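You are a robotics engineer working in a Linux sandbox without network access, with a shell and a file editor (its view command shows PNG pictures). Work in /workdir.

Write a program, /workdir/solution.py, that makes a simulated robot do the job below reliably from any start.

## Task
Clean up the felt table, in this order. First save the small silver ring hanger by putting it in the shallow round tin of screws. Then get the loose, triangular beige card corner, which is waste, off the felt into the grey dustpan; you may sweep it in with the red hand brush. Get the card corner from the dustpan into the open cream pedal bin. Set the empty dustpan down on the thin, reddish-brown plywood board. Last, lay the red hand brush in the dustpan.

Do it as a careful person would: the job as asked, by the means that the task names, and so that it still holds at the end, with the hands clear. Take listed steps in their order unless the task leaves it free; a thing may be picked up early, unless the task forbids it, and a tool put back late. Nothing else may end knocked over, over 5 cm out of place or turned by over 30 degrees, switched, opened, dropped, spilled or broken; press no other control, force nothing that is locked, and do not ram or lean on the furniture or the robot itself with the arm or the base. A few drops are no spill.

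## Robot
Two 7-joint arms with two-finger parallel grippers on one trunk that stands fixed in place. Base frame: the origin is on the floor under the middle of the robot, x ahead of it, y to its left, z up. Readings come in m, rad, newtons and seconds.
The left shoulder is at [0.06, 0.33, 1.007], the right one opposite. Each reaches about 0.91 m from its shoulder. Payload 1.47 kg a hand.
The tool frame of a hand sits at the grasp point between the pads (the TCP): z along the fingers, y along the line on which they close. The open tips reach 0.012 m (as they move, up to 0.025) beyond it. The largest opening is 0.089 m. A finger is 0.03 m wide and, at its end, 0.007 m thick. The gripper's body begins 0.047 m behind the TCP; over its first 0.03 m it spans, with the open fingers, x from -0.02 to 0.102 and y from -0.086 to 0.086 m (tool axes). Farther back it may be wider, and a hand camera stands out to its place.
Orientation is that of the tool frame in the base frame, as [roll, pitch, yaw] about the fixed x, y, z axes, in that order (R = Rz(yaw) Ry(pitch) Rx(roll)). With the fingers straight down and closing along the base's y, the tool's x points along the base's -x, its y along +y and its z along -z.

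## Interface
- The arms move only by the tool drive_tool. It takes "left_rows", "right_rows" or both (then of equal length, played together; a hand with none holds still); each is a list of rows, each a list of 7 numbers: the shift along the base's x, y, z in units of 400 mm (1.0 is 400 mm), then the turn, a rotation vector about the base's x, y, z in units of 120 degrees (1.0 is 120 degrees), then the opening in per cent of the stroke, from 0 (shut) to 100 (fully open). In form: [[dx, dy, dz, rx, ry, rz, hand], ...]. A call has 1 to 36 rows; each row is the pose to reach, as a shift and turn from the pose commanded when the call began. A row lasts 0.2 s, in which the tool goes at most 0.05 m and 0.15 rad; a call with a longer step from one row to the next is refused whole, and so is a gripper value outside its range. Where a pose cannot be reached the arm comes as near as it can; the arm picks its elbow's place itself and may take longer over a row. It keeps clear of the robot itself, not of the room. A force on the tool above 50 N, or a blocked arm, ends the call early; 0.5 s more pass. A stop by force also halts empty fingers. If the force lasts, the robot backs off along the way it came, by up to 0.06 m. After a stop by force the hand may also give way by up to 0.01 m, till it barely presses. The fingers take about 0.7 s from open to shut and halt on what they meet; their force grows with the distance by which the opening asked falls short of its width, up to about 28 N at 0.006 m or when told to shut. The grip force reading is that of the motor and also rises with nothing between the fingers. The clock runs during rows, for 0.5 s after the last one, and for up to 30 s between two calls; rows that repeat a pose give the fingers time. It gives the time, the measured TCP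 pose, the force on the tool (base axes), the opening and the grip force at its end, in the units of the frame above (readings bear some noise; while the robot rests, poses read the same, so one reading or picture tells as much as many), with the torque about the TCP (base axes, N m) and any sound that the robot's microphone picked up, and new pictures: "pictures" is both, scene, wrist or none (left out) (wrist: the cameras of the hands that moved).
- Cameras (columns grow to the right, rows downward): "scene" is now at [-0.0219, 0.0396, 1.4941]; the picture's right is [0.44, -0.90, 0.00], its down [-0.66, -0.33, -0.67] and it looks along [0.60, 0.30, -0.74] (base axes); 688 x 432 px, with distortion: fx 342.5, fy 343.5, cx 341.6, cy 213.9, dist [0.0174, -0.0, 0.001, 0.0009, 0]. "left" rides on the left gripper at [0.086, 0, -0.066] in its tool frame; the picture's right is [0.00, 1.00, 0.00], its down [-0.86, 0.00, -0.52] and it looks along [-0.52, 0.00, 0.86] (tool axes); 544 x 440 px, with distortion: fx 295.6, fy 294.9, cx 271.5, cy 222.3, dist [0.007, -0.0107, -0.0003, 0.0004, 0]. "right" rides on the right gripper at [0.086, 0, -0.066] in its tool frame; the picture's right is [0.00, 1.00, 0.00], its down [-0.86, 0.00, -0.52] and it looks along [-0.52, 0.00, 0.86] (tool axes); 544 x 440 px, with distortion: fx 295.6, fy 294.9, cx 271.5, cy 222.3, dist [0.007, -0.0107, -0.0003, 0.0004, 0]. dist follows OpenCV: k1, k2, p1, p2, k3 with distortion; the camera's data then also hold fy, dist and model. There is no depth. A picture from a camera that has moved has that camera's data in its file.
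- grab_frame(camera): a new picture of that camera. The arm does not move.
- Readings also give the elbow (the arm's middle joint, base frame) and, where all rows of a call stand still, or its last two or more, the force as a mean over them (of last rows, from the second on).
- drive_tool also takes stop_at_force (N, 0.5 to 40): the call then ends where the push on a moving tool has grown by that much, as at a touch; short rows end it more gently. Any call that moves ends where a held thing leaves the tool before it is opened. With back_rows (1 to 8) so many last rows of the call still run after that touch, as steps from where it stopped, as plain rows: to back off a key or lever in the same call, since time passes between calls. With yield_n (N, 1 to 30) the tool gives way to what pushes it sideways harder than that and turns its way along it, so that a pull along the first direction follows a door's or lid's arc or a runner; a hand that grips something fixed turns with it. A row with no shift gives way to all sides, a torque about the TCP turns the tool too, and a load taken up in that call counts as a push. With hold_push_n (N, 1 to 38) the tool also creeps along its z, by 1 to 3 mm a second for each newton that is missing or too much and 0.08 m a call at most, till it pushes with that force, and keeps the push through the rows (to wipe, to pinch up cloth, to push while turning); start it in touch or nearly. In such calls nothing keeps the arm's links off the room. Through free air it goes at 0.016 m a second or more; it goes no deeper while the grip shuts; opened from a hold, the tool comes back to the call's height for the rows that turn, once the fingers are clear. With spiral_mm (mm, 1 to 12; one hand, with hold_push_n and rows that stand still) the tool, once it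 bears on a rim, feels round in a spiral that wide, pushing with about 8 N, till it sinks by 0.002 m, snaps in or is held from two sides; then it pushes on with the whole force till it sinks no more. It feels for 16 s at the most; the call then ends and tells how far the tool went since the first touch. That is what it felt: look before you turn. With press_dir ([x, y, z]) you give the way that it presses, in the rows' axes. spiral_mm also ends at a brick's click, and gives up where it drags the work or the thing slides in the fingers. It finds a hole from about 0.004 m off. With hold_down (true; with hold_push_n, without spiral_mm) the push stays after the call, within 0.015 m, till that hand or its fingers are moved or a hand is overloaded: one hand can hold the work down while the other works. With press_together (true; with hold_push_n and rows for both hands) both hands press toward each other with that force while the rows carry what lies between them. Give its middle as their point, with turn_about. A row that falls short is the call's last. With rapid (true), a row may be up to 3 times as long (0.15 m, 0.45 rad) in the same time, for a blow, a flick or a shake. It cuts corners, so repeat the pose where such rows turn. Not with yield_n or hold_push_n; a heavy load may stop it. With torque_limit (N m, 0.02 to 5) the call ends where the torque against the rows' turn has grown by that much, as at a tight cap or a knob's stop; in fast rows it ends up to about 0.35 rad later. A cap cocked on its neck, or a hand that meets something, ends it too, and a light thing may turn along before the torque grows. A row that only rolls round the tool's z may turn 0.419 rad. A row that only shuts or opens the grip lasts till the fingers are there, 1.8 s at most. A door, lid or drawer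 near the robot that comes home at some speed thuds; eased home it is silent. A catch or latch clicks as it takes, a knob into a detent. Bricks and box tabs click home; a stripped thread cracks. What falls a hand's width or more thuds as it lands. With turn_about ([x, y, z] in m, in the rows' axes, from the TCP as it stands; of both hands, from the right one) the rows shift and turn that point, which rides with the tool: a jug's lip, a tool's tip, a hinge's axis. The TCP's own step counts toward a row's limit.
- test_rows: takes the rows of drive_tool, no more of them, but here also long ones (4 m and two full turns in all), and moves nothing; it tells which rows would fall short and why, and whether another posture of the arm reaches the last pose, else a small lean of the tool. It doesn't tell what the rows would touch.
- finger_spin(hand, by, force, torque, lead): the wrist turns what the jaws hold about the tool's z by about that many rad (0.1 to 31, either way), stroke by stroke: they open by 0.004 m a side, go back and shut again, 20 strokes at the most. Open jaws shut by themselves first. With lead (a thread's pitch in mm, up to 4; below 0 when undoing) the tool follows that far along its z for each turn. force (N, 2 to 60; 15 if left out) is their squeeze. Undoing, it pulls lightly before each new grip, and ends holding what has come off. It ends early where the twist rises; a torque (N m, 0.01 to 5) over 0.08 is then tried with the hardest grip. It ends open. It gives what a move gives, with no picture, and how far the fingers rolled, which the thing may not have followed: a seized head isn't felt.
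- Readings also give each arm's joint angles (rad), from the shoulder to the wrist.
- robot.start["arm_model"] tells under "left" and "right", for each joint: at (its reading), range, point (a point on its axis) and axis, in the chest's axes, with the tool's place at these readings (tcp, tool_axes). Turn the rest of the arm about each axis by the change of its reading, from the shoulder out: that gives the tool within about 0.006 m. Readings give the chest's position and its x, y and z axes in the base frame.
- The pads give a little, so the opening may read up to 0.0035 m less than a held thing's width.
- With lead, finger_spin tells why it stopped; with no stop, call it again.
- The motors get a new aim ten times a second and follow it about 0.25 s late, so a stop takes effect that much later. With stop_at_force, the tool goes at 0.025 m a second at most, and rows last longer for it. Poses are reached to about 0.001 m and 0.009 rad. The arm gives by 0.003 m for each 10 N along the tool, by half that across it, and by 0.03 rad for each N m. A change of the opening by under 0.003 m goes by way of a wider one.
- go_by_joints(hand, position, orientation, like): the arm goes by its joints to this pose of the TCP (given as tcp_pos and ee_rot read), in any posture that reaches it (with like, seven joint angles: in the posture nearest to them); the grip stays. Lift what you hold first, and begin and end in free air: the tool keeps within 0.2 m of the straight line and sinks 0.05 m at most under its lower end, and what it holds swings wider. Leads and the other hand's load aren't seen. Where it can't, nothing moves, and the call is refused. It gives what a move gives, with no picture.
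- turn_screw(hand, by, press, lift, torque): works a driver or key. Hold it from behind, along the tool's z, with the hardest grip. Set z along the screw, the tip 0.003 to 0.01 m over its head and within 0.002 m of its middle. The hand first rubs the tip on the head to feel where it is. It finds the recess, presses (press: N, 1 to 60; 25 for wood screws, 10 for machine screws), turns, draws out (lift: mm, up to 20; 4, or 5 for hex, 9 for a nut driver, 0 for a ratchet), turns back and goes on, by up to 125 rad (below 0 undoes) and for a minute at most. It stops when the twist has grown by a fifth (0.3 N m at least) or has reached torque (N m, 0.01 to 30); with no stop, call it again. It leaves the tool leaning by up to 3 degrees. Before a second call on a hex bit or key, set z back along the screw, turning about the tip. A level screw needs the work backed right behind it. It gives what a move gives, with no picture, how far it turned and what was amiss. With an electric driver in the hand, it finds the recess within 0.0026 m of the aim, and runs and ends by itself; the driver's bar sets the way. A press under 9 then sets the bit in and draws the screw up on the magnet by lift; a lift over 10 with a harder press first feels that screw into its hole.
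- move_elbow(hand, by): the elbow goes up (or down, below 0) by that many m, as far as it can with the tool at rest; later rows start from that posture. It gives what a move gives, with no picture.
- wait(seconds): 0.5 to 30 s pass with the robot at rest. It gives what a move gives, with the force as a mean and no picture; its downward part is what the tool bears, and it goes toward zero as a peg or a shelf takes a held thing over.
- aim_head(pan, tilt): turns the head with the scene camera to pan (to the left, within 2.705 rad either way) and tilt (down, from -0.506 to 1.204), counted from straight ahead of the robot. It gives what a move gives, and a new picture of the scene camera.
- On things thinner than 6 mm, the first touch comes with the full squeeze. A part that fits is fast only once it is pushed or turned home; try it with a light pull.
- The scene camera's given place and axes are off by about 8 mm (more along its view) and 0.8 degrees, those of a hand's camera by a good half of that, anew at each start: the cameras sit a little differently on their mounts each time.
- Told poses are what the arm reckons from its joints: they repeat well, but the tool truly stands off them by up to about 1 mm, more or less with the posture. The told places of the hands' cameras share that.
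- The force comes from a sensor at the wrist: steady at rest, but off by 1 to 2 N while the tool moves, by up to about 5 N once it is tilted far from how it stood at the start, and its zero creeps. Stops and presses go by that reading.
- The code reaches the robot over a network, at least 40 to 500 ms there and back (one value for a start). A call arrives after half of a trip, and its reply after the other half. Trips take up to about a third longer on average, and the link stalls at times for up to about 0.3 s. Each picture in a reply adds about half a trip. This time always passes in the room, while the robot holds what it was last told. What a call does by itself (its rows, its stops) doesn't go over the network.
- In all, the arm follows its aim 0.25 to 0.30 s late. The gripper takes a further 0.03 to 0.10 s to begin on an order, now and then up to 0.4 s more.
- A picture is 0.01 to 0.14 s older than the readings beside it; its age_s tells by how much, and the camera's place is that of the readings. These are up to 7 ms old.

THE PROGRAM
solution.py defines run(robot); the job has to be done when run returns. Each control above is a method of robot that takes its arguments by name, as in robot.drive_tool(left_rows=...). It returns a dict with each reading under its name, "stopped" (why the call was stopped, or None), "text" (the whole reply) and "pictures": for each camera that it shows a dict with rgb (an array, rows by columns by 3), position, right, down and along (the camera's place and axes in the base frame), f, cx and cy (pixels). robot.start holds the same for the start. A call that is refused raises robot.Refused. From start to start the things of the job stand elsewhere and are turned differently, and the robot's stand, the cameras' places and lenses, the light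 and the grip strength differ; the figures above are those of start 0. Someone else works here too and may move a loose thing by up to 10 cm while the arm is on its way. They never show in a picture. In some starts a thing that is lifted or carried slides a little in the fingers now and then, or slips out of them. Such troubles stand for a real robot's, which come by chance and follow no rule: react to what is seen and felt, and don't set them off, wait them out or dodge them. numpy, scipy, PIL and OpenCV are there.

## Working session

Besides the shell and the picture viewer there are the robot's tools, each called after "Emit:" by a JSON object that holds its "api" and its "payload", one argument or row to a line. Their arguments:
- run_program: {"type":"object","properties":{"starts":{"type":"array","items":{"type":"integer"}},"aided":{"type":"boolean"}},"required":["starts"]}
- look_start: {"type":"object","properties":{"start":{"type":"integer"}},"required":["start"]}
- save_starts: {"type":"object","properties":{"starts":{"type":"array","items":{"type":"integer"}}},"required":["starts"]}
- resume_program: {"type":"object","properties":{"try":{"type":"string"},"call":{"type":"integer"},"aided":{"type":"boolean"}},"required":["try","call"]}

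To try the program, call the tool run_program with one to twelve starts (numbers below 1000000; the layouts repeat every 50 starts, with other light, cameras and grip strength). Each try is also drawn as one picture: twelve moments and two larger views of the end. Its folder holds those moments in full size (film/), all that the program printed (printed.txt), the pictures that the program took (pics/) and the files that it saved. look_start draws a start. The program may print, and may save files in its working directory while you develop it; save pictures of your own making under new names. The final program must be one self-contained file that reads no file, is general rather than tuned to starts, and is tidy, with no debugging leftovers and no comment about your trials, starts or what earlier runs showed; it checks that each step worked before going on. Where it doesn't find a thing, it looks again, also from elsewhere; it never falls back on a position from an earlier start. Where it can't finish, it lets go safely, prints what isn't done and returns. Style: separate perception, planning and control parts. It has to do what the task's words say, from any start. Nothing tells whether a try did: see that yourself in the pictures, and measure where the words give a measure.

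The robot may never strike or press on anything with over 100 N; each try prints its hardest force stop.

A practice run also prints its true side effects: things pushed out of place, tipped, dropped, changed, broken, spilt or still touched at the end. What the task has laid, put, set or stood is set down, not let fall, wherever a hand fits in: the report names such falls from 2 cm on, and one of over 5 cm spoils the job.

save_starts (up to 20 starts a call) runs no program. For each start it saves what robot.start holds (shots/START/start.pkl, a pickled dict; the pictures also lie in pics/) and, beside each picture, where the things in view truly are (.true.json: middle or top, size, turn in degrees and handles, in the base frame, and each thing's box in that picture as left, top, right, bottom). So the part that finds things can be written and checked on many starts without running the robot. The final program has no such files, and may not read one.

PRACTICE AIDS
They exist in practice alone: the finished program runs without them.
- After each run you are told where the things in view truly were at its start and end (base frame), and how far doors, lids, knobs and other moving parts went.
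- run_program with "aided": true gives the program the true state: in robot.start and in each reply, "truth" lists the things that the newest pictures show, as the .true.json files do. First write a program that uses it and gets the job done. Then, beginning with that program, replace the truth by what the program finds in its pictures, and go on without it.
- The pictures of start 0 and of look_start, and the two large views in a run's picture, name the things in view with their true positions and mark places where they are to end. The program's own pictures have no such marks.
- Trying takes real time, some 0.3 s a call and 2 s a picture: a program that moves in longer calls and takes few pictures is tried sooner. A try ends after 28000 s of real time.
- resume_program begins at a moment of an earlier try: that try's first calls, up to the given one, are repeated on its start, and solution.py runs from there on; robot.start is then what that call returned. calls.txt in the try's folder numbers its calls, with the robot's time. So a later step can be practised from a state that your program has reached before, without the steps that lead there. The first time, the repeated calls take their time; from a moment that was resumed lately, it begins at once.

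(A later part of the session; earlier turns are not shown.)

```bash
cd /workdir/dev; cat src/00_head.py src/10_arm.py src/20_things.py
```

```text
"""Clean up the felt table.

The hanger goes into the screw tin, the card corner into the dustpan and from there into the
pedal bin, the dustpan onto the plywood board, and the brush into the dustpan.

Parts: geometry, models of the robot and the things, perception, planning, control, the job.
All lengths are in metres and all angles in radians, in the robot's base frame.
"""
from collections import namedtuple
from contextlib import suppress
from functools import cached_property, lru_cache, partial
from itertools import islice, product

import cv2
import numpy as np
from scipy.optimize import least_squares
from scipy.spatial.transform import Rotation

TABLE = 0.80
UP = np.array([0.0, 0.0, 1.0])
HANDS = ("left", "right")


class Trouble(Exception):
    """A step that cannot be done as planned."""


# ======================================================================================
# Geometry
# ======================================================================================

def turn(angle, i, j):
    """Rotation matrices that turn axis i toward axis j."""
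    angle = np.asarray(angle, float)
    out = np.zeros(angle.shape + (3, 3))
    out[..., i, i] = out[..., j, j] = np.cos(angle)
    out[..., j, i] = np.sin(angle)
    out[..., i, j] = -out[..., j, i]
    out[..., 3 - i - j, 3 - i - j] = 1.0
    return out


def rot_x(angle):
    return turn(angle, 1, 2)


def rot_y(angle):
    return turn(angle, 2, 0)


def rot_z(angle):
    return turn(angle, 0, 1)


def wrap(angle):
    return (angle + np.pi) % (2 * np.pi) - np.pi


def norm(v):
    return np.linalg.norm(v, axis=-1)


def unit(v):
    v = np.asarray(v, float)
    return v / norm(v)[..., None]


def heading(angle):
    return np.array([np.cos(angle), np.sin(angle), 0.0])


def bearing(v):
    return np.arctan2(v[1], v[0])


class Pose(namedtuple("Pose", "p R")):
    """A place and an orientation; a @ b chains two of them."""

    @staticmethod
    def flat(x, y, yaw, z=TABLE):
        return Pose(np.array([x, y, z], float), rot_z(yaw))

    def __matmul__(self, other):
        return Pose(self.p + self.R @ other.p, self.R @ other.R)

    def inverse(self):
        return Pose(-self.p @ self.R, self.R.T)

    def place(self, points):
        return np.asarray(points, float) @ self.R.T + self.p

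    def local(self, points):
        return (np.asarray(points, float) - self.p) @ self.R

    def shifted(self, by):
        return Pose(self.p + by, self.R)

    def raised(self, by):
        return self.shifted(by * UP)

    def turn_to(self, other):
        return Rotation.from_matrix(other.R @ self.R.T).as_rotvec()

    def toward(self, other, share):
        spin = Rotation.from_rotvec(self.turn_to(other) * share).as_matrix()
        return Pose(self.p + (other.p - self.p) * share, spin @ self.R)

    @property
    def yaw(self):
        return bearing(self.R[:, 0])


def line_of_poses(start, end, step, turn_step):
    """Evenly spaced poses after start, up to and including end."""
    count = int(max(norm(end.p - start.p) / step, norm(start.turn_to(end)) / turn_step)) + 1
    return [start.toward(end, k / count) for k in range(1, count + 1)]


def box(x0, x1, y0, y1, z0, z1):
    return np.array([(x, y, z) for x in (x0, x1) for y in (y0, y1) for z in (z0, z1)])


def turns(count):
    return np.linspace(0, 2 * np.pi, count, endpoint=False)


def ring(radius, z, count=28):
    a = turns(count)
    return np.stack([radius * np.cos(a), radius * np.sin(a), np.full(count, z)], 1)


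def box_distance(points, low, high):
    """Signed distance of points from an axis-aligned box."""
    d = np.maximum(low - points, points - high)
    return norm(np.maximum(d, 0)) + np.minimum(d.max(-1), 0)


# ======================================================================================
# Model of the robot
# ======================================================================================

SHOULDER = {"left": np.array([0.06, 0.33, 1.007]), "right": np.array([0.06, -0.33, 1.007])}
JOINT_SIGN = {"left": np.array([-1.0, 1, -1, 1, -1, 1, -1]), "right": np.ones(7)}
JOINT_LOW = np.array([-3.054, -2.024, -3.054, -0.052, -3.054, -1.658, -3.054])
JOINT_HIGH = np.array([3.054, 2.059, 3.054, 3.159, 3.054, 3.106, 3.054])
UPPER_ARM = np.array([0.0525, 0.0, 0.293])
FOREARM = np.array([-0.0775, 0.0, 0.3425])
WRIST_TO_TCP = np.array([-0.076, 0.0, 0.2468])
TOOL_FLIP = np.diag([-1.0, -1.0, 1.0])
FINGERS_DOWN = np.diag([-1.0, 1.0, -1.0])
FULL_OPENING = 0.089
HAND_CAMERA = Pose(np.array([0.086, 0.0, -0.066]),
                   np.array([[0.0, -0.856, -0.517], [1.0, 0.0, 0.0], [0.0, -0.517, 0.856]]))
HEAD = np.array([-0.10, 0.0, 1.55])

# Balls (x, y, z, radius) that enclose each link of the left arm; the right arm is its mirror.
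LINK_BALLS = [np.array(balls) for balls in (
    [(0, 0, -.2, .066), (0, 0, -.13, .064), (0, 0, -.06, .066), (0, 0, 0, .064)],
    [(0, -.083, 0, .058), (0, -.088, .055, .052), (0, -.083, .11, .056), (0, -.04, .11, .053),
     (0, 0, .11, .054), (0, 0, .16, .052)],
    [(-.0525, 0, -.09, .051), (-.048, 0, -.045, .053), (-.025, -.01, -.01, .06),
     (0, -.02, 0, .053), (0, .025, 0, .05)],
    [(0, .073, 0, .051), (-.038, .076, .048, .047), (-.0775, .068, .095, .051),
     (-.0775, .03, .1, .05), (-.0775, 0, .1, .048), (-.0775, 0, .145, .048)],
    [(0, 0, -.16, .047), (0, .012, -.12, .044), (0, .045, -.085, .04), (0, .056, -.045, .039),
     (0, .053, 0, .047)],
    [(0, .01, 0, .046), (0, -.02, 0, .045), (-.04, -.005, .005, .049), (-.08, 0, 0, .048),
     (-.076, 0, .045, .045), (-.076, 0, .085, .043)],
)]
PALM_BALLS = np.array([
    (0, 0, -.155, .043), (0, .012, -.122, .044), (0, -.012, -.122, .044), (0, .022, -.092, .037),
    (0, -.022, -.092, .037), (0, .028, -.068, .029), (0, -.028, -.068, .029), (0, 0, -.068, .029),
    (-.038, 0, -.1, .028), (.094, 0, -.076, .026), (.07, 0, -.098, .015), (.05, 0, -.112, .015)])


def tip_reach(opening):
    """How far the fingertips stand beyond the TCP."""
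    return np.interp(opening, [0, .022, .044, .067, .089], [.025, .0255, .0238, .0195, .0123])


def hand_balls(opening):
    """Balls that enclose the gripper and its camera, in the tool frame."""
    tip, half = tip_reach(opening), opening / 2
    finger = [(x, half + .004, tip - back, .007)
              for x in (-.009, 0, .009) for back in (.007, .019, .031)]
    finger += [(0, half + .011, tip - .042, .016), (0, .044 + .3 * opening, tip - .076, .017),
               (0, .028 + .4 * opening, tip - .06, .016)]
    finger = np.array(finger)
    return np.vstack([PALM_BALLS, finger, finger * [1, -1, 1, 1]])


def link_frames(hand, joints):
    """Origins and axes of the six links and of the tool, for any batch of joint angles."""
    q = np.asarray(joints) * JOINT_SIGN[hand]
    axes = [rot_z(q[..., 0])]
    for k in range(1, 7):
        axes.append(axes[-1] @ (rot_y if k % 2 else rot_z)(q[..., k]))
    axes[6] = axes[6] @ TOOL_FLIP
    shoulder = np.broadcast_to(SHOULDER[hand], q.shape[:-1] + (3,))
    elbow = shoulder + axes[2] @ UPPER_ARM
    wrist = elbow + axes[3] @ FOREARM
    tcp = wrist + axes[5] @ WRIST_TO_TCP
    return list(zip((shoulder, shoulder, elbow, elbow, wrist, wrist, tcp), axes))


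def tool_pose(hand, joints):
    return Pose(*link_frames(hand, joints)[6])


def arm_balls(hand, joints, tool_balls):
    """Centres and radii of the balls round an arm, and the link that each belongs to."""
    mirror = [1, 1 if hand == "left" else -1, 1, 1]
    groups = [balls * mirror for balls in LINK_BALLS] + [tool_balls]
    centres = [origin[..., None, :] + balls[:, :3] @ np.swapaxes(axes, -1, -2)
               for (origin, axes), balls in zip(link_frames(hand, joints), groups)]
    link = np.repeat(np.arange(7), [len(balls) for balls in groups])
    return np.concatenate(centres, -2), np.vstack(groups)[:, 3], link


def elbow_height(hand, joints):
    """How far the elbow stands over the line from shoulder to wrist, or over the TCP if that is more."""
    shoulder, elbow, wrist, tcp = (origin for origin, _ in link_frames(hand, joints)[::2])
    along = unit(wrist - shoulder)
    upward = unit(UP - along[..., 2:] * along + 1e-9)
    return np.maximum(((elbow - shoulder) * upward).sum(-1), (elbow - tcp)[..., 2])


def joint_room(joints):
    """The least distance of any joint from its stops."""
    return np.minimum(joints - JOINT_LOW, JOINT_HIGH - joints).min(-1)


def postures(hand, pose, count=72):
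    """Joint angles that reach a tool pose, in closed form for a spread of last-joint angles."""
    q7 = np.linspace(-2.85, 2.85, count)
    axes6 = pose.R @ TOOL_FLIP @ rot_z(-q7)
    reach = pose.p - axes6 @ WRIST_TO_TCP - SHOULDER[hand]
    upper, fore = norm(UPPER_ARM), norm(FOREARM)
    cosine = (norm(reach) ** 2 - upper ** 2 - fore ** 2) / (2 * upper * fore)
    straight = np.arctan2(UPPER_ARM[0], UPPER_ARM[2]) - np.arctan2(FOREARM[0], FOREARM[2])
    q4 = straight + np.arccos(np.clip(cosine, -1, 1))
    in4 = rot_y(-q4) @ UPPER_ARM + FOREARM
    in6 = np.einsum("nji,nj->ni", axes6, reach)
    ratio = in4[:, 2] / np.hypot(in6[:, 0], in6[:, 2])
    ok = (abs(cosine) < 1) & (abs(ratio) < 1)
    q7, q4, axes6, in4, in6, ratio = (a[ok] for a in (q7, q4, axes6, in4, in6, ratio))
    found = []
    for wrist_side in (1, -1):
        q6 = wrap(wrist_side * np.arccos(ratio) - np.arctan2(in6[:, 0], in6[:, 2]))
        in5 = np.einsum("nij,nj->ni", rot_y(q6), in6)
        q5 = wrap(np.arctan2(in4[:, 1], in4[:, 0]) - np.arctan2(in5[:, 1], in5[:, 0]))
        axes3 = axes6 @ rot_y(-q6) @ rot_z(-q5) @ rot_y(-q4)
        for side in (1, -1):
            q1 = np.arctan2(side * axes3[:, 1, 2], side * axes3[:, 0, 2])
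            q2 = side * np.arccos(np.clip(axes3[:, 2, 2], -1, 1))
            q3 = np.arctan2(side * axes3[:, 2, 1], -side * axes3[:, 2, 0])
            found.append(np.stack([q1, q2, q3, q4, q5, q6, q7], 1))
    found = np.concatenate(found) * JOINT_SIGN[hand]
    return found[joint_room(found) > 0.2]


def follow(hand, joints, poses):
    """The joint angles along a line of poses when the joints move as little as they can.

    Takes a batch of start postures. Returns the angles at each pose and the worst miss.
    """
    q = np.array(joints, float)
    track, miss = [], np.zeros(len(q))
    for pose in poses:
        for sweep in range(4):
            frames = link_frames(hand, q)
            tcp, axes = frames[6]
            spin = 0.5 * np.cross(axes, pose.R, axis=-2).sum(-1)
            error = np.concatenate([pose.p - tcp, 0.3 * spin], -1)
            if sweep == 3 or norm(error).max() < 3e-4:
                break
            axis = np.stack([R[..., 1 if k % 2 else 2] for k, (_, R) in enumerate(frames)], 1)
            axis = axis * JOINT_SIGN[hand][:, None]
            lever = tcp[:, None] - np.stack([origin for origin, _ in frames], 1)
            jac = np.concatenate([np.cross(axis, lever), 0.3 * axis], -1)
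            gram = np.swapaxes(jac, 1, 2) @ jac + 3e-5 * np.eye(6)
            q = q + np.clip((jac @ np.linalg.solve(gram, error[..., None]))[..., 0], -0.4, 0.4)
        track.append(q)
        miss = np.maximum(miss, norm(error))
    return np.stack(track, 1), miss


# ======================================================================================
# Models of the things
# ======================================================================================

Part = namedtuple("Part", "points colour")
Grip = namedtuple("Grip", "point width cost rolls", defaults=[(0,)])
Thing = namedtuple("Thing", "shape pose")
Wall = namedtuple("Wall", "normal offset")
Load = namedtuple("Load", "shape pose")


class Shape:
    """A thing as it rests on a level surface: its convex parts and the places to take it by.

    At a grip the jaws shut along the thing's y, or rolled about its x by one of the grip's rolls.
    The fingers may lean along its x by any of the leans. Rolls and leans are given in degrees.
    The fingertips stay above the floor, a height in the thing's frame. A thing that is too large
    to be known by its outline in a close picture has lines: chains of points along its plainest edges.
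    """

    def __init__(self, name, parts, grips=(), leans=(0,), floor=0.001, lines=(), upright=Pose.flat(0, 0, 0, 0)):
        self.name, self.parts, self.grips, self.leans, self.floor = name, parts, grips, leans, floor
        self.upright = upright
        self.edges = np.array([pair for line in lines for pair in zip(line, line[1:])])
        self.lows = np.array([part.points.min(0) for part in parts])
        self.highs = np.array([part.points.max(0) for part in parts])
        self.corners = np.vstack([part.points for part in parts])
        self.middle = (self.lows.min(0) + self.highs.max(0)) / 2
        self.radius = norm(self.corners - self.middle).max()

    def distance(self, points):
        return box_distance(points[..., None, :], self.lows, self.highs).min(-1)

    @cached_property
    def skin(self):
        """Points spread over the thing, the outermost ones first."""
        cloud = np.vstack([np.linspace(part.points[:, None], part.points[None], 7).reshape(-1, 3)
                           for part in self.parts])
        gap = norm(cloud - self.middle)
        chosen = []
        while gap.max() > min(0.03, 0.6 * self.radius) or not chosen:
            chosen.append(cloud[gap.argmax()])
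            to_new = norm(cloud - chosen[-1])
            gap = np.minimum(gap, to_new) if len(chosen) > 1 else to_new
        return np.array(chosen)

    def tipped(self, by, grips):
        """The same thing resting on another side."""
        floor = (self.corners @ by.T)[:, 2].min()
        moved = Pose(-floor * UP, by)
        parts = [Part(moved.place(part.points), part.colour) for part in self.parts]
        grips = [grip._replace(point=moved.place(grip.point)) for grip in grips]
        return Shape(self.name, parts, grips, self.leans, upright=moved)


def bar(start, end, width):
    """A bar along x; each of its ends is (x, lowest z, highest z)."""
    return np.array([(x, y, z) for x, *heights in (start, end)
                     for y in (-width / 2, width / 2) for z in heights])


def drum(bottom, top):
    """A round body; its bottom and its top are each (radius, z)."""
    return np.vstack([ring(*bottom), ring(*top)])


def wire(a, b):
    return np.vstack([box(-.001, .001, -.001, .001, -.001, .001) + end for end in (a, b)])


HANGER = Shape("hanger", [
    Part(np.vstack([box(-.011, .005, -.0058, .0058, 0, .002), ring(.0064, .001, 8) - (.011, 0, 0)]), "mirror"),
    *(Part(wire(a, b) * (1, side, 1), "mirror") for side in (-1, 1) for a, b in (
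        ((.004, .0052, .002), (.011, .0063, .009)), ((.011, .0063, .009), (.0145, 0, .0125)))),
], [Grip((.006, y, .002), .015, 25 * abs(y)) for y in (0, .004, -.004)], leans=(0, 12, 25), floor=0.0005)

TIN_RADIUS = 0.041
TIN = Shape("tin", [Part(drum((TIN_RADIUS, 0), (TIN_RADIUS, .014)), "steel")])


def wedge(bottom, top):
    return np.array([(x, y, z) for x, y in ((-.038, 0), (.038, 0), (0, .038)) for z in (bottom, top)])


CARD = Shape("card", [Part(wedge(0, .026), "card or shade"), Part(wedge(.026, .027), "card")],
             [Grip((0, .019, .012), .038, 0)], leans=(0, 15, -15, 30))
FALLEN_CARDS = [Shape("card", [Part(wedge(0, .027), "card")], leans=CARD.leans).tipped(by, [Grip(point, .027, 0)])
                for by, point in ((rot_x(np.pi / 2), (0, .012, .0135)),
                                  (rot_x(np.pi / 2) @ rot_z(-0.75 * np.pi), (0, .016, .0135)))]

PAN_FLOOR = 0.003
PAN_BODY = np.array([(-.046, -.1225), (.1715, .1225)])
PAN = Shape("dustpan", [
    Part(box(-.044, .128, -.1225, .1225, 0, PAN_FLOOR), "grey"),
    Part(box(.128, .1715, -.1225, .1225, 0, .002), "dark"),
    Part(box(-.046, -.034, -.1225, .1225, 0, .05), "grey"),
    *(Part(bar(start, end, .004) + (0, side * .1205, 0), "grey") for side in (-1, 1) for start, end in (
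        ((-.044, 0, .05), (.005, 0, .05)), ((.005, 0, .05), (.06, 0, .034)),
        ((.06, 0, .034), (.16, 0, .006)))),
    Part(bar((-.044, .033, .051), (-.1715, .047, .064), .024), "grey"),
], [Grip((.03, side * .1205, .026), .004, 0) for side in (-1, 1)],
    leans=(0, 15, -15, 30, -30, 45, -45), floor=PAN_FLOOR + 0.003, lines=[
    *(np.array([(-.044, 0, .05), (.005, 0, .05), (.06, 0, .034), (.11, 0, .02), (.16, 0, .006)]) + (0, y, 0)
      for y in (-.121, .121)),
    *(np.linspace((x, -.12, z), (x, .12, z), 5) for x, z in ((-.045, .05), (.128, .003), (.1715, .001))),
    *(np.linspace((-.05, y, .047), (-.16, y, .06), 3) for y in (-.012, .012))])

HANDLE_GRIPS = [Grip((x, 0, z), .023, cost, (0, 15, -15, 30, -30, 60, -60)) for x, z, cost in (
    (-.04, .061, .3), (-.08, .063, .9), (-.118, .066, 1.8))]


def head_grips(z, width, rolls=(0,)):
    return [Grip((x, 0, z), width, cost, rolls) for x, cost in ((.035, 0), (.075, .2), (.105, .6), (.125, 1.0))]


BRUSH = Shape("brush", [
    Part(box(-.017, .138, -.017, .017, .046, .063), "red"),
    Part(bar((.005, .049, .069), (-.135, .057, .076), .022), "red"),
    Part(box(-.012, .14, -.018, .018, 0, .046), "bristle"),
], head_grips(.056, .035, (0, 12, -12, 22, -22, 30, -30)) + HANDLE_GRIPS, leans=(0, 15, -15, 30, -30, 45, 58, 70))
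FALLEN_BRUSHES = [
    *(BRUSH.tipped(rot_x(side * np.pi / 2), head_grips(.0315, .06) + HANDLE_GRIPS) for side in (1, -1)),
    BRUSH.tipped(rot_x(np.pi) @ rot_y(-0.05), head_grips(.035, .03) + HANDLE_GRIPS)]

BOARD_HALF = np.array([.195, .145])
BOARD_TOP = 0.004
BOARD = Shape("board", [Part(box(-.195, .195, -.145, .145, 0, BOARD_TOP), "wood")])

BIN_RADIUS, BIN_HEIGHT, LID_MIDDLE = 0.125, 0.345, np.array([0, .143, .474])


class BinShape(Shape):
    """The open bin: its y axis points to the upright lid."""

    def distance(self, points):
        """The distance from its wall, lid and fittings, with room for a misjudged lid."""
        share = np.clip(points[..., 2] / BIN_HEIGHT, 0, 1)
        wall = np.hypot(norm(points[..., :2]) - (.112 + .006 * share), points[..., 2] - share * BIN_HEIGHT)
        from_lid = points - LID_MIDDLE
        lid = np.hypot(np.maximum(norm(from_lid[..., ::2]) - BIN_RADIUS, 0), from_lid[..., 1])
        fittings = box_distance(points[..., None, :], self.lows[3:], self.highs[3:]).min(-1)
        return np.minimum.reduce([wall - .011, lid - .022, fittings - .005])


BIN = BinShape("bin", [
    Part(drum((.119, .022), (.12, .34)), "cream"),
    Part(drum((BIN_RADIUS, .34), (BIN_RADIUS, BIN_HEIGHT)), "dark"),
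    Part(drum((.123, -.008), (.123, .008)) @ rot_x(np.radians(86)).T + LID_MIDDLE, "cream"),
    Part(box(-.04, .04, .12, .16, .31, .365), "dark"),
    Part(box(-.035, .035, .14, .175, .59, .625), "dark"),
    Part(box(-.04, .04, -.18, -.11, .01, .046), "dark"),
], lines=[np.resize(ring(.121, BIN_HEIGHT), (29, 3))])

FRAME_LEAN = 0.13

STANCES = {"hanger": [HANGER], "tin": [TIN], "card": [CARD, *FALLEN_CARDS], "dustpan": [PAN],
           "brush": [BRUSH, *FALLEN_BRUSHES], "board": [BOARD], "bin": [BIN]}
```

```bash
cd /workdir/dev; cat src/40_eyes.py
```

```text
# ======================================================================================
# Perception: keeping track of the table
# ======================================================================================

# The least fill, clear and seen with which a sighting counts.
LEAST = {"bin": (.80, .00, .35), "dustpan": (.80, .65, .45), "board": (.78, .58, .30), "card": (.70, .76, .60),
         "tin": (.73, .78, .70), "brush": (.62, .45, .45), "hanger": (.62, .88, .80)}
# How much less is needed of a thing that is seen about where it is known to be.
LENIENCY = np.array([.10, .22, .22])


def middle_of(thing):
    return thing.pose.place(thing.shape.middle)


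def shows_well(view, thing):
    """Whether a camera is near enough to a thing, and looks down on it steeply enough."""
    ray = view.pose.p - thing.pose.p
    return norm(ray) < 35 * thing.shape.radius and ray[2] > 0.55 * norm(ray)


class Eyes:
    """Takes pictures and keeps the places of the things up to date.

    A thing is doubted while its place is only a guess; the doubt tells how far off that may be.
    """

    CELLS = Grid(*TABLE_GRID, 0.02)
    NUDGE, ANYWHERE = 0.13, 3.0

    def __init__(self, arms):
        self.arms, self.cameras = arms, Cameras()
        self.things, self.doubted, self.missed = {}, {}, []
        self.front, self.walls = None, []
        self.bare = np.zeros(self.CELLS.shape, bool)

    def knows(self, name):
        return name in self.things and name not in self.doubted

    def expect(self, shape, pose):
        """Note where a thing should have come to rest."""
        x, y, _ = pose.place(shape.middle) - rot_z(pose.yaw) @ shape.middle
        self.things[shape.name] = resting(shape, x, y, pose.yaw, self.others(shape.name))
        self.doubted[shape.name] = self.NUDGE + 0.6 * max(0, pose.p[2] - TABLE)

    def whereabouts(self, name):
        """A point on the table, and the distance from it within which the whole of a thing lies."""
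        if name not in self.things:
            return np.array([0.6, 0.3, TABLE]), self.ANYWHERE
        thing = self.things[name]
        return np.append(middle_of(thing)[:2], TABLE), self.doubted.get(name, self.NUDGE) + thing.shape.radius

    def others(self, name):
        """The things that lie on the table, as far as is known, all but one."""
        held = self.arms.load and self.arms.load.shape.name
        return {key: thing for key, thing in self.things.items()
                if key not in (name, held) and self.doubted.get(key) != self.ANYWHERE}

    def view(self, camera, picture):
        centres, radii = self.arms.balls()
        view = View(camera, picture, self.cameras, (centres, 1.1 * radii), self.others(None).values(),
                    self.arms.carried())
        self.cameras.add(view)
        return view

    def start_views(self):
        return [self.view(camera, picture) for camera, picture in self.arms.robot.start["pictures"].items()]

    def from_hand(self, hand):
        return self.view(hand, self.arms.call("grab_frame", camera=hand)["pictures"][hand])

    def from_head(self, point):
        ray = point - HEAD
        tilt = np.clip(np.arctan2(-ray[2], norm(ray[:2])), -0.5, 1.2)
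        reply = self.arms.call("aim_head", pan=float(bearing(ray)), tilt=float(tilt))
        return self.view("scene", reply["pictures"]["scene"])

    def backdrops(self, thing, views):
        return [Backdrop(view, thing.shape, thing.pose.p[2], self.others(thing.shape.name)) for view in views]

    def share_seen(self, name, views):
        thing = self.things[name]
        return max(share_in_sight(backdrop, thing) for backdrop in self.backdrops(thing, views))

    def counts(self, sighting):
        """Whether a sighting is good enough to be taken for the thing."""
        shape, known = sighting.thing.shape, self.things.get(sighting.thing.shape.name)
        in_place = known and norm(middle_of(sighting.thing) - middle_of(known)) < 0.015 + 0.1 * shape.radius
        return (np.array(sighting[2:]) >= LEAST[shape.name] - LENIENCY * bool(in_place)).all()

    def is_mirage(self, sighting, views):
        """Whether a thing seen from afar lies where a close look has already found nothing."""
        thing = sighting.thing
        return not any(view.close for view in views) and any(
            name == thing.shape.name and norm(place - middle_of(thing)) < 0.02 for name, place in self.missed)

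    def sightings(self, name, views):
        """The fits of a thing, on any of its sides, to the likeliest places where it may be."""
        known, others = self.things.get(name), self.others(name)
        middle, reach = self.whereabouts(name)
        bounds = np.maximum(middle[:2] - reach, TABLE_GRID[0]), np.minimum(middle[:2] + reach, TABLE_GRID[1])
        for shape in STANCES[name] if known else STANCES[name][:1]:
            backdrops = self.backdrops(Thing(shape, known.pose if known else Pose.flat(0, 0, 0)), views)
            anchor = known.pose if known and known.shape is shape else None
            starts = list(rough_places(shape, backdrops, others, bounds, 4 if reach > 0.5 else 2))
            for start in starts + [known] * bool(anchor):
                sighting = fit(start, backdrops, others, anchor)
                if (sighting and self.counts(sighting) and not self.is_mirage(sighting, views)
                        and norm((middle_of(sighting.thing) - middle)[:2]) < reach - 0.8 * shape.radius):
                    as_known = anchor and (name in self.doubted or norm(anchor.turn_to(sighting.thing.pose)) < 0.6)
                    yield sighting._replace(score=sighting.score * (1.0 if as_known else 0.88))

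    def find(self, name, views):
        """Look for a thing in some pictures; True if it is found."""
        best = max(self.sightings(name, views), key=lambda sighting: sighting.score, default=None)
        if best:
            self.things[name] = best.thing
            self.doubted.pop(name, None)
        return bool(best)

    def review(self, views, but=None):
        """Catch up with any thing that the pictures show to have moved."""
        for name, thing in self.others(but).items():
            good = [view for view in views if shows_well(view, thing)]
            if not good or self.share_seen(name, good) < max(0.6, LEAST[name][2]):
                continue
            sighting = self.knows(name) and fit(thing, self.backdrops(thing, good), self.others(name), thing.pose)
            if sighting and (np.array(sighting[2:]) >= LEAST[name]).all():
                self.things[name] = sighting.thing
            elif not (sighting and self.counts(sighting)) and not self.find(name, views):
                self.doubted.setdefault(name, self.NUDGE)
        self.map_room(views)

    def check(self, hand, name):
        """Measure a thing again from close by; False if it should be in sight but is not found."""
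        thing, views = self.things[name], [self.from_hand(hand)]
        found = self.find(name, views)
        if not found and thing.shape.radius > 0.2:
            views.append(self.from_head(middle_of(thing)))
            found = self.find(name, views[1:])
        if not found and self.share_seen(name, views) > max(0.3, LEAST[name][2] - 0.1):
            self.doubted.setdefault(name, self.NUDGE)
            self.missed += [(name, middle_of(thing))] * (name == "hanger")
        self.review(views, but=name)
        return self.knows(name)

    def sees_inside(self, vessel, view):
        """Whether a picture shows the hanger in the tin, or the card in the bin."""
        thing = self.things[vessel]
        if vessel == "tin":
            return norm(view.pose.p - thing.pose.p) < 0.4 and hanger_in_tin(view, thing) > 0.41
        return card_in_bin(view, thing) > 6e-4

    def map_room(self, views):
        """Note the table's edge, the frame at its end, and where the felt is bare."""
        things = self.others(None)
        self.front = self.front or table_front(views, things)
        frame = "bin" in things and find_frame(views, things, self.front)
        if frame and (not self.walls or -0.04 < frame.offset - self.walls[0].offset < 0):
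            self.walls = [frame]
        for view in views:
            shown = self.shows(view, 1.3, things)
            self.bare[shown] = view.sample(grow(view.felt, -2), self.CELLS.points(TABLE))[shown] > 0.9

    def shows(self, view, farthest, things):
        """The cells of the table that a picture shows between some things, from no farther than a distance."""
        points = self.CELLS.points(TABLE)
        in_sight = grow(view.free & ~view.shadow(things.values(), TABLE + 0.012), -3)
        return (view.sample(in_sight, points) > 0.99) & (norm(points - view.pose.p) < farthest)

    def table_cells(self):
        """The cells of the table on which a thing may lie within reach."""
        points = self.CELLS.points(TABLE + 0.01)
        across, edge = self.front
        cells = np.minimum(*(norm(points - shoulder) for shoulder in SHOULDER.values())) < 1.0
        cells &= (points @ across > edge) & (norm(points - self.things["bin"].pose.p) > BIN_RADIUS)
        for wall in self.walls:
            cells &= points @ wall.normal < wall.offset
        return cells
```

```bash
cd /workdir/dev; cat src/50_plan.py src/55_goals.py
```

```text
# ======================================================================================
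# Planning: free space and paths
# ======================================================================================

LINK_MARGIN = 0.008
TRAVEL_MARGIN = 0.03
CLUTTER_HEIGHT = 0.045
GRAZE = 0.0025
AMPLE = 0.08


def pair_gaps(a, a_radii, b, b_radii):
    """The gaps between every ball of one set and every ball of another."""
    square = ((a * a).sum(-1)[..., :, None] + (b * b).sum(-1)[..., None, :]
              - 2 * a @ np.swapaxes(b, -1, -2))
    return np.sqrt(np.maximum(square, 0)) - a_radii[:, None] - b_radii


def polyline(corners, step=0.03, turn_step=0.12):
    """Evenly spaced poses along a chain of poses, both ends included."""
    return corners[:1] + [pose for a, b in zip(corners, corners[1:])
                          for pose in line_of_poses(a, b, step, turn_step)]


class Room:
    """What one arm, with its opening and its load, has to keep clear of."""

    def __init__(self, hand, things, walls, front, other_arm, opening, load=None):
        self.hand, self.things, self.walls, self.front, self.load = hand, things, walls, front, load
        self.other_arm = other_arm
        self.hand_balls = self.tool_balls = hand_balls(opening)
        if load:
            skin = load.pose.place(load.shape.skin)
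            self.tool_balls = np.vstack([self.hand_balls, np.column_stack([skin, np.zeros(len(skin))])])

    def distance(self, points, floor=TABLE):
        flat = points.reshape(-1, 3)
        off_mast = flat - HEAD
        off_mast[:, 2] = np.maximum(off_mast[:, 2], 0)
        least = np.minimum.reduce([flat[:, 2] - floor, norm(off_mast) - 0.05, norm(flat - HEAD) - 0.14]
                                  + [wall.offset - flat @ wall.normal for wall in self.walls])
        for shape, pose in self.things:
            local = pose.local(flat)
            near = box_distance(local, shape.lows.min(0), shape.highs.max(0)) < 0.07 + AMPLE
            least[near] = np.minimum(least[near], shape.distance(local[near]))
        return least.reshape(points.shape[:-1])

    def tool_gaps(self, poses):
        """The free space round each ball of the hand and its load, at each of some tool poses."""
        centres = np.array([pose.place(self.tool_balls[:, :3]) for pose in poses])
        return self.distance(centres) - self.tool_balls[:, 3]

    def tool_fits(self, poses, taking, graze=GRAZE):
        """Whether the tool is free all along a line; a thing to be taken may touch what it lies by."""
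        gaps = self.tool_gaps(poses)
        if taking:
            load = slice(len(self.hand_balls), None)
            gaps[:, load] -= np.clip(gaps[0, load].min(), -0.012, 0)
        return gaps.min() > -graze

    def hand_gap(self, pose):
        """The free space between the hand and the things round it."""
        return (self.distance(pose.place(self.hand_balls[:, :3]), 0) - self.hand_balls[:, 3]).min()

    def arm_clearance(self, joints, floor=TABLE):
        """The free space round the arm's links, and between the tool and the robot."""
        centres, radii, link = arm_balls(self.hand, joints, self.tool_balls)
        gaps = pair_gaps(centres, radii, *self.other_arm).min(-1) - 0.05
        links = (link > 0) & (link < 6)
        gaps[..., links] = np.minimum(gaps[..., links], self.distance(centres[..., links, :], floor)
                                      - radii[links] - LINK_MARGIN)
        for near, far in ((link <= 1, link >= 4), ((link == 2) | (link == 3), link == 6)):
            own = pair_gaps(centres[..., far, :], radii[far], centres[..., near, :], radii[near])
            gaps[..., far] = np.minimum(gaps[..., far], own.min(-1) + 0.005)
        return np.minimum(gaps[..., link > 0].min(-1), AMPLE)

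    def travel_clearance(self, joints):
        """The free space on a move by the joints, above any clutter.

        The elbow may not hang under both the arm and the tool. A load has to stay over the table,
        and the dustpan has to stay about level.
        """
        floor = TABLE + CLUTTER_HEIGHT
        tcp, axes = tool_pose(self.hand, joints)
        centres = tcp[..., None, :] + self.tool_balls[:, :3] @ np.swapaxes(axes, -1, -2)
        clearance = np.minimum(self.arm_clearance(joints, floor),
                               (self.distance(centres, floor) - self.tool_balls[:, 3]).min(-1))
        clearance = np.minimum(clearance, elbow_height(self.hand, joints) - 0.015)
        if self.load:
            across, edge = self.front
            clearance = np.minimum(clearance, (tcp @ across - edge + 0.06) / 4)
        if self.load and self.load.shape is PAN:
            clearance = np.minimum(clearance, 0.5 * ((axes @ self.load.pose.R)[..., 2, 2] - 0.75))
        return clearance

    def along(self, joints, poses):
        """The arm's clearance along a line of poses from each of some postures, and where each ends.

        The clearance is below zero for a posture in which the line cannot be followed.
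        """
        track, miss = follow(self.hand, joints, poses)
        followed = (miss < 0.002) & (joint_room(track).min(1) > 0.1)
        return np.where(followed, self.arm_clearance(track).min(1), -1.0), track[:, -1]


class Router:
    """Finds a path in joint space between two postures."""

    def __init__(self, room, start, goal, margin, barred, rng):
        self.room, self.margin, self.rng = room, margin, rng
        self.barred = [posture for hand, posture in barred if hand == room.hand]
        self.ends = np.array([start, goal])
        self.end_clearance = room.travel_clearance(self.ends)

    def slack(self, joints):
        """Clearance beyond what is needed; less is needed close to a cramped end of the path."""
        from_ends = abs(joints[:, None] - self.ends).max(-1)
        need = (self.end_clearance - 0.004 + 0.03 * from_ends).min(1)
        slack = self.room.travel_clearance(joints) - np.minimum(need, self.margin)
        for posture in self.barred:
            slack[abs(joints - posture).max(1) < np.minimum(0.4, from_ends.min(1))] = -1
        return slack

    def free(self, a, b):
        way = np.linspace(a, b, int(abs(b - a).sum() / 0.08) + 3)
        return self.slack(way[2::6]).min() > 0 and self.slack(way).min() > 0

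    def samples(self, count, spread):
        start, goal = self.ends
        joints = start + self.rng.random((count, 1)) * (goal - start)
        scale = spread * self.rng.random((count, 1)) * [1.0, 0.8, 1.0, 0.8, 0.7, 0.7, 0.4]
        joints = joints + self.rng.normal(size=(count, 7)) * scale
        tcp, axes = tool_pose(self.room.hand, joints)
        joints = joints[(joint_room(joints) > 0.3) & (joints[:, 3] > 0.65) & (tcp[:, 0] > 0.05) & (axes[:, 2, 2] < 0)]
        return joints[self.slack(joints) > 0.01]

    def path(self):
        """The postures to pass, the goal last; None if no path is found."""
        start, goal = self.ends
        if self.free(start, goal):
            return [goal]
        trees = [[(start, None)], [(goal, None)]]
        for spread in (0.7, 1.2, 1.2, 1.8, 1.8):
            nodes = self.samples(250, spread)
            tcp, end_tcps = (tool_pose(self.room.hand, joints).p for joints in (nodes, self.ends))
            detour = (norm(nodes[:, None] - self.ends) + 4 * norm(tcp[:, None] - end_tcps)).sum(1)
            for node in nodes[np.argsort(detour)][:70]:
                links = [self.attach(tree, node) for tree in trees]
                if all(links):
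                    return self.shortened(self.branch(links[0])[::-1] + self.branch(links[1])[1:])
        return None

    def attach(self, tree, node):
        nearest = sorted(tree[1:], key=lambda entry: norm(entry[0] - node))[:2]
        for parent in [tree[0]] + nearest:
            if self.free(parent[0], node):
                tree.append((node, parent))
                return tree[-1]
        return None

    @staticmethod
    def branch(entry):
        nodes = []
        while entry:
            node, entry = entry
            nodes.append(node)
        return nodes

    def shortened(self, nodes):
        kept, at = [], 0
        while at < len(nodes) - 1:
            at = next((k for k in range(len(nodes) - 1, at + 1, -1) if self.free(nodes[at], nodes[k])), at + 1)
            kept.append(nodes[at])
        return kept


# ======================================================================================
# Planning: taking and setting down
# ======================================================================================

# The tool's pose in the thing's frame, and how the thing then sits in the hand.
Grasp = namedtuple("Grasp", "pose load width opening cost")
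# A line into a tool pose, with the postures in which it can be entered and what each costs.
Access = namedtuple("Access", "line entries costs")
Goal = namedtuple("Goal", "pose cost")
# One end of a transfer: the line and the posture chosen for it.
Visit = namedtuple("Visit", "line entry")
Transfer = namedtuple("Transfer", "hand shape grasp pick goal cost")

FINGER_ROOM = 0.026
TURNING_ROLL = np.pi / 4
LIFT = 0.115
HOVER = 0.04


def load_of(shape, tool, point, roll):
    """How a thing sits in the shut fingers: jaws that are rolled far turn it onto its next side."""
    if abs(roll) > TURNING_ROLL:
        snap = rot_x(np.sign(roll) * np.pi / 2 - roll)
        tool = shape.upright.inverse() @ Pose(point - snap @ point, snap) @ tool
        shape = min(STANCES[shape.name], key=lambda stance: (stance.upright @ tool).R[2, 2])
        tool = shape.upright @ tool
    return Load(shape, tool.inverse())


@lru_cache(maxsize=None)
def grasps_of(shape):
    """The ways to take a thing, the surest first."""
    found = []
    lean_cost = 0.6 if shape.radius > 0.06 else 4 if shape.radius > 0.03 else 30
    for point, width, cost, rolls in shape.grips:
        for lean, roll, flip in product(np.radians(shape.leans), np.radians(rolls), (0, np.pi)):
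            opening = np.clip(width + min(width, FINGER_ROOM) + 0.02 * abs(roll), 0.03, FULL_OPENING)
            balls, tips = hand_balls(opening), box(-.015, .015, -opening / 2, opening / 2, 0, tip_reach(width))
            axes = rot_x(roll) @ rot_z(flip) @ FINGERS_DOWN @ rot_y(lean)
            lowest = shape.floor - (tips @ axes[2]).min()
            short = 0.015 if abs(roll) > TURNING_ROLL else 0.006
            tcp = point - np.clip((point[2] - lowest) / axes[2, 2], short, 0.02) * axes[:, 2]
            if shape is HANGER:
                tcp = tcp + 0.008 * np.sign(np.round(axes[2, 0], 3)) * axes[:, 0]
            pose = Pose(np.append(tcp[:2], max(tcp[2], lowest)), axes)
            if (shape.distance(pose.place(balls[:, :3])) - balls[:, 3]).min() > -0.002:
                extra = lean_cost * lean ** 2 + (0.4 + 1.5 * abs(roll) if roll else 0)
                found.append(Grasp(pose, load_of(shape, pose, point, roll), width, opening, cost + extra))
    return sorted(found, key=lambda grasp: grasp.cost)


def hover_line(line, loaded):
    """The poses from the outer end of a line to just short of its inner end.

    A load goes straight down; an empty hand moves square to the line on which its jaws shut.
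    """
    jaws = line[-1].R[:, 1]
    if loaded or abs(jaws[2]) < 0.1:
        return line[:-1] + [line[-1].raised(HOVER)]
    hover = line[-1].shifted((HOVER + 0.01) * unit(UP - jaws[2] * jaws))
    return [line[0], hover.raised(0.03), hover]


def spread_out(joints, count):
    """The first postures of a list that differ clearly from each other."""
    kept = []
    for posture in joints:
        if len(kept) < count and all(abs(posture - other).max() > 0.25 for other in kept):
            kept.append(posture)
    return np.array(kept)


def cramp_cost(clearance):
    return 1.5 * np.clip(1 - clearance / 0.045, 0, 1) ** 2


def travel_cost(start, end):
    return 0.08 * (abs(end - start) * [1, 1, 1, 1, 1, 1, 0.4]).sum(-1)


def other_hand(hand):
    return HANDS[hand == "left"]


class Planner:
    """Chooses hands, grasps and postures for a given state of the table and the arms.

    It shuns the tool poses at which something has gone wrong, and the postures that an arm would not take.
    """

    def __init__(self, things, walls, front, joints, shunned=(), barred=()):
        self.things, self.walls, self.front, self.joints = things, walls, front, joints
        self.shunned, self.barred = shunned, barred

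    def posture_cost(self, hand, joints):
        """Dislikes joints near their stops, and an elbow that is low or behind the shoulder."""
        elbow = link_frames(hand, joints)[2][0] - SHOULDER[hand]
        return (2.0 * np.maximum(0.5 - joint_room(joints), 0) + 1.0 * np.maximum(0.15 - elbow[..., 2], 0)
                + 2.0 * np.maximum(-elbow[..., 0], 0)
                + sum(2.0 * (abs(joints - posture).max(-1) < 0.4) for side, posture in self.barred if side == hand))

    def room(self, hand, opening, load=None, other_yields=False):
        """The room for one arm; the other arm counts as it stands, unless it will make way."""
        other = other_hand(hand)
        centres, radii, link = arm_balls(other, self.joints[other], np.vstack([PALM_BALLS, (0, 0, -.03, .09)]))
        other_arm = (centres[link == 0], radii[link == 0] + 0.03) if other_yields else (centres, radii)
        things = [thing for name, thing in self.things.items() if not (load and name == load.shape.name)]
        return Room(hand, things, self.walls, self.front, other_arm, opening, load)

    def ways_out(self, hand, pose):
        """Lines on which the tool may leave a pose, with what each costs."""
        inward = unit((SHOULDER[hand] - pose.p) * [1, 1, 0])
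        off_bin = unit((pose.p - self.things["bin"].pose.p) * [1, 1, 0])
        round_bin = np.cross(UP, inward) * np.sign(np.cross(UP, inward) @ off_bin)
        yield [pose, pose.raised(LIFT)], 0.0
        for side in (0.06 * inward, 0.07 * round_bin, 0.05 * inward + 0.12 * round_bin):
            yield [pose, pose.raised(0.045), pose.raised(LIFT).shifted(side)], 0.1 + norm(side)

    def access(self, room, pose, taking=False):
        """The best line to a tool pose; None if the pose is out of reach."""
        hand = room.hand
        if norm(pose.p - SHOULDER[hand]) > 0.906:
            return None
        joints = postures(hand, pose)
        if not len(joints) or not room.tool_fits([pose], taking):
            return None
        joints = joints[::len(joints) // 90 + 1]
        clear = room.arm_clearance(joints)
        rank = np.argsort(self.posture_cost(hand, joints) + cramp_cost(clear))
        joints = spread_out(joints[rank[clear[rank] > 0]], 10)
        failures = sum(side == hand and norm(bad.p - pose.p) < 0.02 and norm(bad.turn_to(pose)) < 0.2
                       for side, bad in self.shunned)
        best, risk = None, 0.6 * failures + 60 * max(0, 0.006 - room.hand_gap(pose))
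        for corners, cost in self.ways_out(hand, pose) if len(joints) else ():
            if not room.tool_fits(polyline(corners, 0.015), taking):
                continue
            clear, entries = room.along(joints, polyline(corners, 0.04))
            at_entry = room.travel_clearance(entries)
            ok = (clear > 0) & (joint_room(entries) > 0.22) & (at_entry > 0.003)
            costs = cost + risk + self.posture_cost(hand, entries) + cramp_cost(clear) + cramp_cost(at_entry)
            if ok.any() and (best is None or costs[ok].min() < best.costs.min()):
                best = Access(corners[::-1], entries[ok], costs[ok])
            if ok.any() and np.minimum(clear, at_entry)[ok].max() > 0.03:
                break
        return best

    def best_goal(self, room, goals, starts, start_costs, limit=np.inf):
        """The cheapest goal for the room's load: cost, goal, the start posture's index, visit."""
        best, reached = None, 0
        for goal in goals:
            if goal.cost + start_costs.min() + 0.2 > limit or reached >= 20:
                break
            way = self.access(room, goal.pose @ room.load.pose.inverse())
            if way:
                reached += 1
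                total = start_costs[:, None] + way.costs + goal.cost + travel_cost(starts[:, None], way.entries)
                i, j = np.unravel_index(total.argmin(), total.shape)
                if total[i, j] < limit:
                    limit, best = total[i, j], (total[i, j], goal, i, Visit(way.line, way.entries[j]))
        return best

    def transfer(self, thing, goals_for, limit=np.inf):
        """The best way for one hand to take a thing to one of the goals for its shape; None if there is none."""
        best, goals_for = None, lru_cache(maxsize=None)(goals_for)
        for grasp, hand in product(grasps_of(thing.shape), HANDS):
            if grasp.cost + 0.4 > limit:
                break
            goals = goals_for(grasp.load.shape)
            if not goals or grasp.cost + goals[0].cost + 0.4 > limit:
                continue
            room = self.room(hand, grasp.opening, grasp.load, True)
            way = self.access(room, thing.pose @ grasp.pose, taking=True)
            if way:
                costs = grasp.cost + way.costs + 0.5 * travel_cost(self.joints[hand], way.entries)
                found = self.best_goal(room, goals, way.entries, costs, limit)
                if found:
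                    limit, goal, i, _ = found
                    best = Transfer(hand, thing.shape, grasp, Visit(way.line, way.entries[i]), goal, limit)
        return best

    def relay(self, thing, goals_for, spots_for, limit):
        """A transfer to one of some spots from which a second one reaches the goals."""
        tried, spots_for = [], lru_cache(maxsize=None)(spots_for)

        def untried(shape):
            return [spot for spot in spots_for(shape) if all(
                norm(spot.pose.p - pose.p) > 0.07 or abs(wrap(spot.pose.yaw - pose.yaw)) > 0.7 for pose in tried)]

        for _ in range(8):
            first = self.transfer(thing, untried, limit - 1.5)
            if not first:
                return None
            moved = Thing(first.grasp.load.shape, first.goal.pose)
            later = Planner({**self.things, thing.shape.name: moved}, self.walls, self.front, self.joints)
            if later.transfer(moved, goals_for, min(limit - first.cost, 5.5)):
                return first
            tried.append(moved.pose)
        return None

    def vantage(self, point, distance, hands, load=None):
        """A hand, the first if it will do, and a posture in which its camera looks down on a point."""
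        best = (np.inf, None)
        for rank, hand in enumerate(hands):
            room = self.room(hand, FULL_OPENING, load, True)
            joints, costs = [np.zeros((0, 7))], [np.zeros(0)]
            for farther, tilt, toward in product((1.0, 1.35), (0.1, 0.4, 0.75), turns(8)):
                axes = rot_z(toward) @ rot_y(tilt)
                sight = point + np.linspace(0.12, farther * distance, 12)[:, None] * axes[:, 2]
                for spin in turns(6) if room.distance(sight).min() > 0.02 else ():
                    camera = Pose(sight[-1], axes @ rot_z(spin) @ rot_x(np.pi - 0.12))
                    joints.append(postures(hand, camera @ HAND_CAMERA.inverse(), 10))
                    costs.append(np.full(len(joints[-1]), 0.6 * rank + 1.5 * tilt ** 2 + 2 * (farther - 1)))
            joints = np.concatenate(joints)
            costs = np.concatenate(costs) + self.posture_cost(hand, joints) + travel_cost(self.joints[hand], joints)
            for batch in np.array_split(np.argsort(costs), 20) if len(costs) > 20 else ():
                if costs[batch[0]] > best[0]:
                    break
                clear = room.travel_clearance(joints[batch])
                total = np.where(clear > 0.015, costs[batch] + 2 * cramp_cost(clear), np.inf)
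                if total.min() < best[0]:
                    best = (total.min(), (hand, joints[batch[total.argmin()]]))
        return best[1]

    def rest(self, hand):
        """A posture in which an arm is drawn in, high and well to its own side."""
        room, side = self.room(hand, FULL_OPENING), 1 if hand == "left" else -1
        best = (np.inf, None)
        for angle, radius, height in product((1.0, 0.5, 0.0), (0.2, 0.28), (1.25, 1.38)):
            place = SHOULDER[hand] * [1, 1, 0] + radius * heading(side * angle) + height * UP
            for yaw in side * angle + turns(4):
                joints = postures(hand, Pose(place, rot_z(yaw) @ FINGERS_DOWN), 16)
                if len(joints):
                    costs = (0.6 * (1 - angle) + self.posture_cost(hand, joints) + travel_cost(self.joints[hand], joints)
                             + 3 * cramp_cost(room.travel_clearance(joints) - 0.02))
                    best = min(best, (costs.min(), joints[costs.argmin()]), key=lambda entry: entry[0])
        return best[1]


# ======================================================================================
# Planning: where things are to go
# ======================================================================================

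def by_cost(goals):
    return sorted(goals, key=lambda goal: goal.cost)


def tilted_goals(shape, middles, tilts, tilt_cost):
    """Goals that bring the middle of a thing to given points, at any turn and some tilt."""
    goals = []
    for (middle, cost), tilt in product(middles, np.radians(tilts)):
        for toward, yaw in product(turns(8), turns(6)) if tilt else product([0], turns(12)):
            axes = rot_z(toward) @ rot_y(tilt) @ rot_z(yaw - toward)
            place = middle + 0.5 * shape.radius * np.sin(tilt) * UP - axes @ shape.middle
            goals.append(Goal(Pose(place, axes), cost + tilt_cost * tilt ** 2))
    return by_cost(goals)


def goals_in_tin(tin, shape):
    """Poses of the hanger just above the screws."""
    return tilted_goals(shape, [(tin.pose.place((0, 0, 0.0125 + shape.middle[2])), 0)], (0, 15, 30, 42), 4.0)


def goals_in_bin(bin_, shape):
    """Poses of the card in the bin's mouth, on the side away from the lid."""
    spots = [(0, -0.025, -0.03, 0), (0, -0.03, 0.015, 0.5)]
    middles = [(bin_.pose.place((x, y, BIN_HEIGHT + z)), cost) for x, y, z, cost in spots]
    return tilted_goals(shape, middles, (0, 25, 50, 70), 0.5)


def card_goals_in_pan(pan, shape):
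    spots = [(0.05, 0, 0), (0.075, 0, 0.3), (0.06, 0.04, 0.4), (0.06, -0.04, 0.4)]
    middles = [(pan.pose.place((x, y, PAN_FLOOR + shape.middle[2])), cost) for x, y, cost in spots]
    return tilted_goals(shape, middles, (0,), 0)


def goals_on_board(board, shape):
    """Poses of the dustpan with its whole body on the board, the nearer to the middle the better."""
    goals = []
    body = box(*PAN_BODY.T.ravel(), 0, 0)
    for yaw in turns(24):
        spread = (body @ rot_z(yaw).T)[:, :2]
        low, high = -BOARD_HALF - spread.min(0) + 0.008, BOARD_HALF - spread.max(0) - 0.008
        if (low > high + 0.002).any():
            continue
        inset = np.minimum(0.012, (high - low) / 2)
        ideal = np.clip(0, low + inset, high - inset)
        places = [np.clip(ideal + step, low, high) for step in [0, *ring(0.035, 0, 6)[:, :2]]]
        for place in np.unique(np.round(places, 3), axis=0):
            pose = Pose.flat(*place, yaw, BOARD_TOP)
            overhang = max(0, (abs(pose.place(shape.corners)[:, :2]) - BOARD_HALF).max())
            edge = np.minimum(place - low, high - place).min()
            goals.append(Goal(board.pose @ pose, 12 * norm(place) + 8 * overhang + 40 * max(0, 0.012 - edge)))
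    return by_cost(goals)


@lru_cache(maxsize=None)
def brush_places(shape):
    """Poses in the pan's frame with the brush's head on the floor, clear of the walls and the handle."""
    points = np.vstack([np.linspace(part.points[:, None], part.points[None], 31).reshape(-1, 3)
                        for part in shape.parts])
    points = np.unique(np.round(points / 0.004) * 0.004, axis=0)
    goals = []
    for yaw in turns(24):
        turned, head = (p @ rot_z(yaw).T + PAN_FLOOR * UP for p in (points, shape.parts[2].points))
        fitting = []
        for x, y in product(np.arange(0.02, 0.111, 0.015), np.arange(-0.06, 0.061, 0.015)):
            place = (x, y, 0) - rot_z(yaw) @ (shape.middle * [1, 1, 0])
            low, high = (head + place).min(0), (head + place).max(0)
            room = min(low[0] + 0.034, 0.16 - high[0], low[1] + 0.1185, 0.1185 - high[1])
            if room > 0.009:
                cost = 12 * np.hypot(x - 0.04, y) + 50 * max(0, 0.02 - room) + 10 * max(0, high[0] - 0.128)
                fitting.append(Goal(Pose.flat(*place[:2], yaw, PAN_FLOOR), cost))
        clear = (goal for goal in by_cost(fitting) if box_distance(
            (turned + goal.pose.p * [1, 1, 0])[:, None], PAN.lows[2:], PAN.highs[2:]).min() > 0.003)
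        goals += islice(clear, 2)
    return by_cost(goals)


def brush_goals_in_pan(pan, shape):
    return [Goal(pan.pose @ goal.pose, goal.cost) for goal in brush_places(shape)]


def goals_on_felt(shape, grid, bare, near):
    """Places for a thing with bare felt all round it, the nearer to a point the better."""
    goals, half = [], int(shape.radius / grid.cell) + 5
    for yaw in turns(12):
        plan = np.zeros((2 * half + 1,) * 2, np.uint8)
        paint(plan, ((shape.corners - shape.middle) @ rot_z(yaw).T)[:, 1::-1] / grid.cell + half, 1)
        plan = grow(plan, 2)
        fits = correlate(bare.astype(np.float32), plan) > plan.sum() - 0.5
        for middle in grid.points(TABLE)[::3, ::3][fits[::3, ::3]]:
            pose = Pose(middle - rot_z(yaw) @ (shape.middle * [1, 1, 0]), rot_z(yaw))
            goals.append(Goal(pose, 2 * norm((middle - near)[:2])))
    return by_cost(goals)
```

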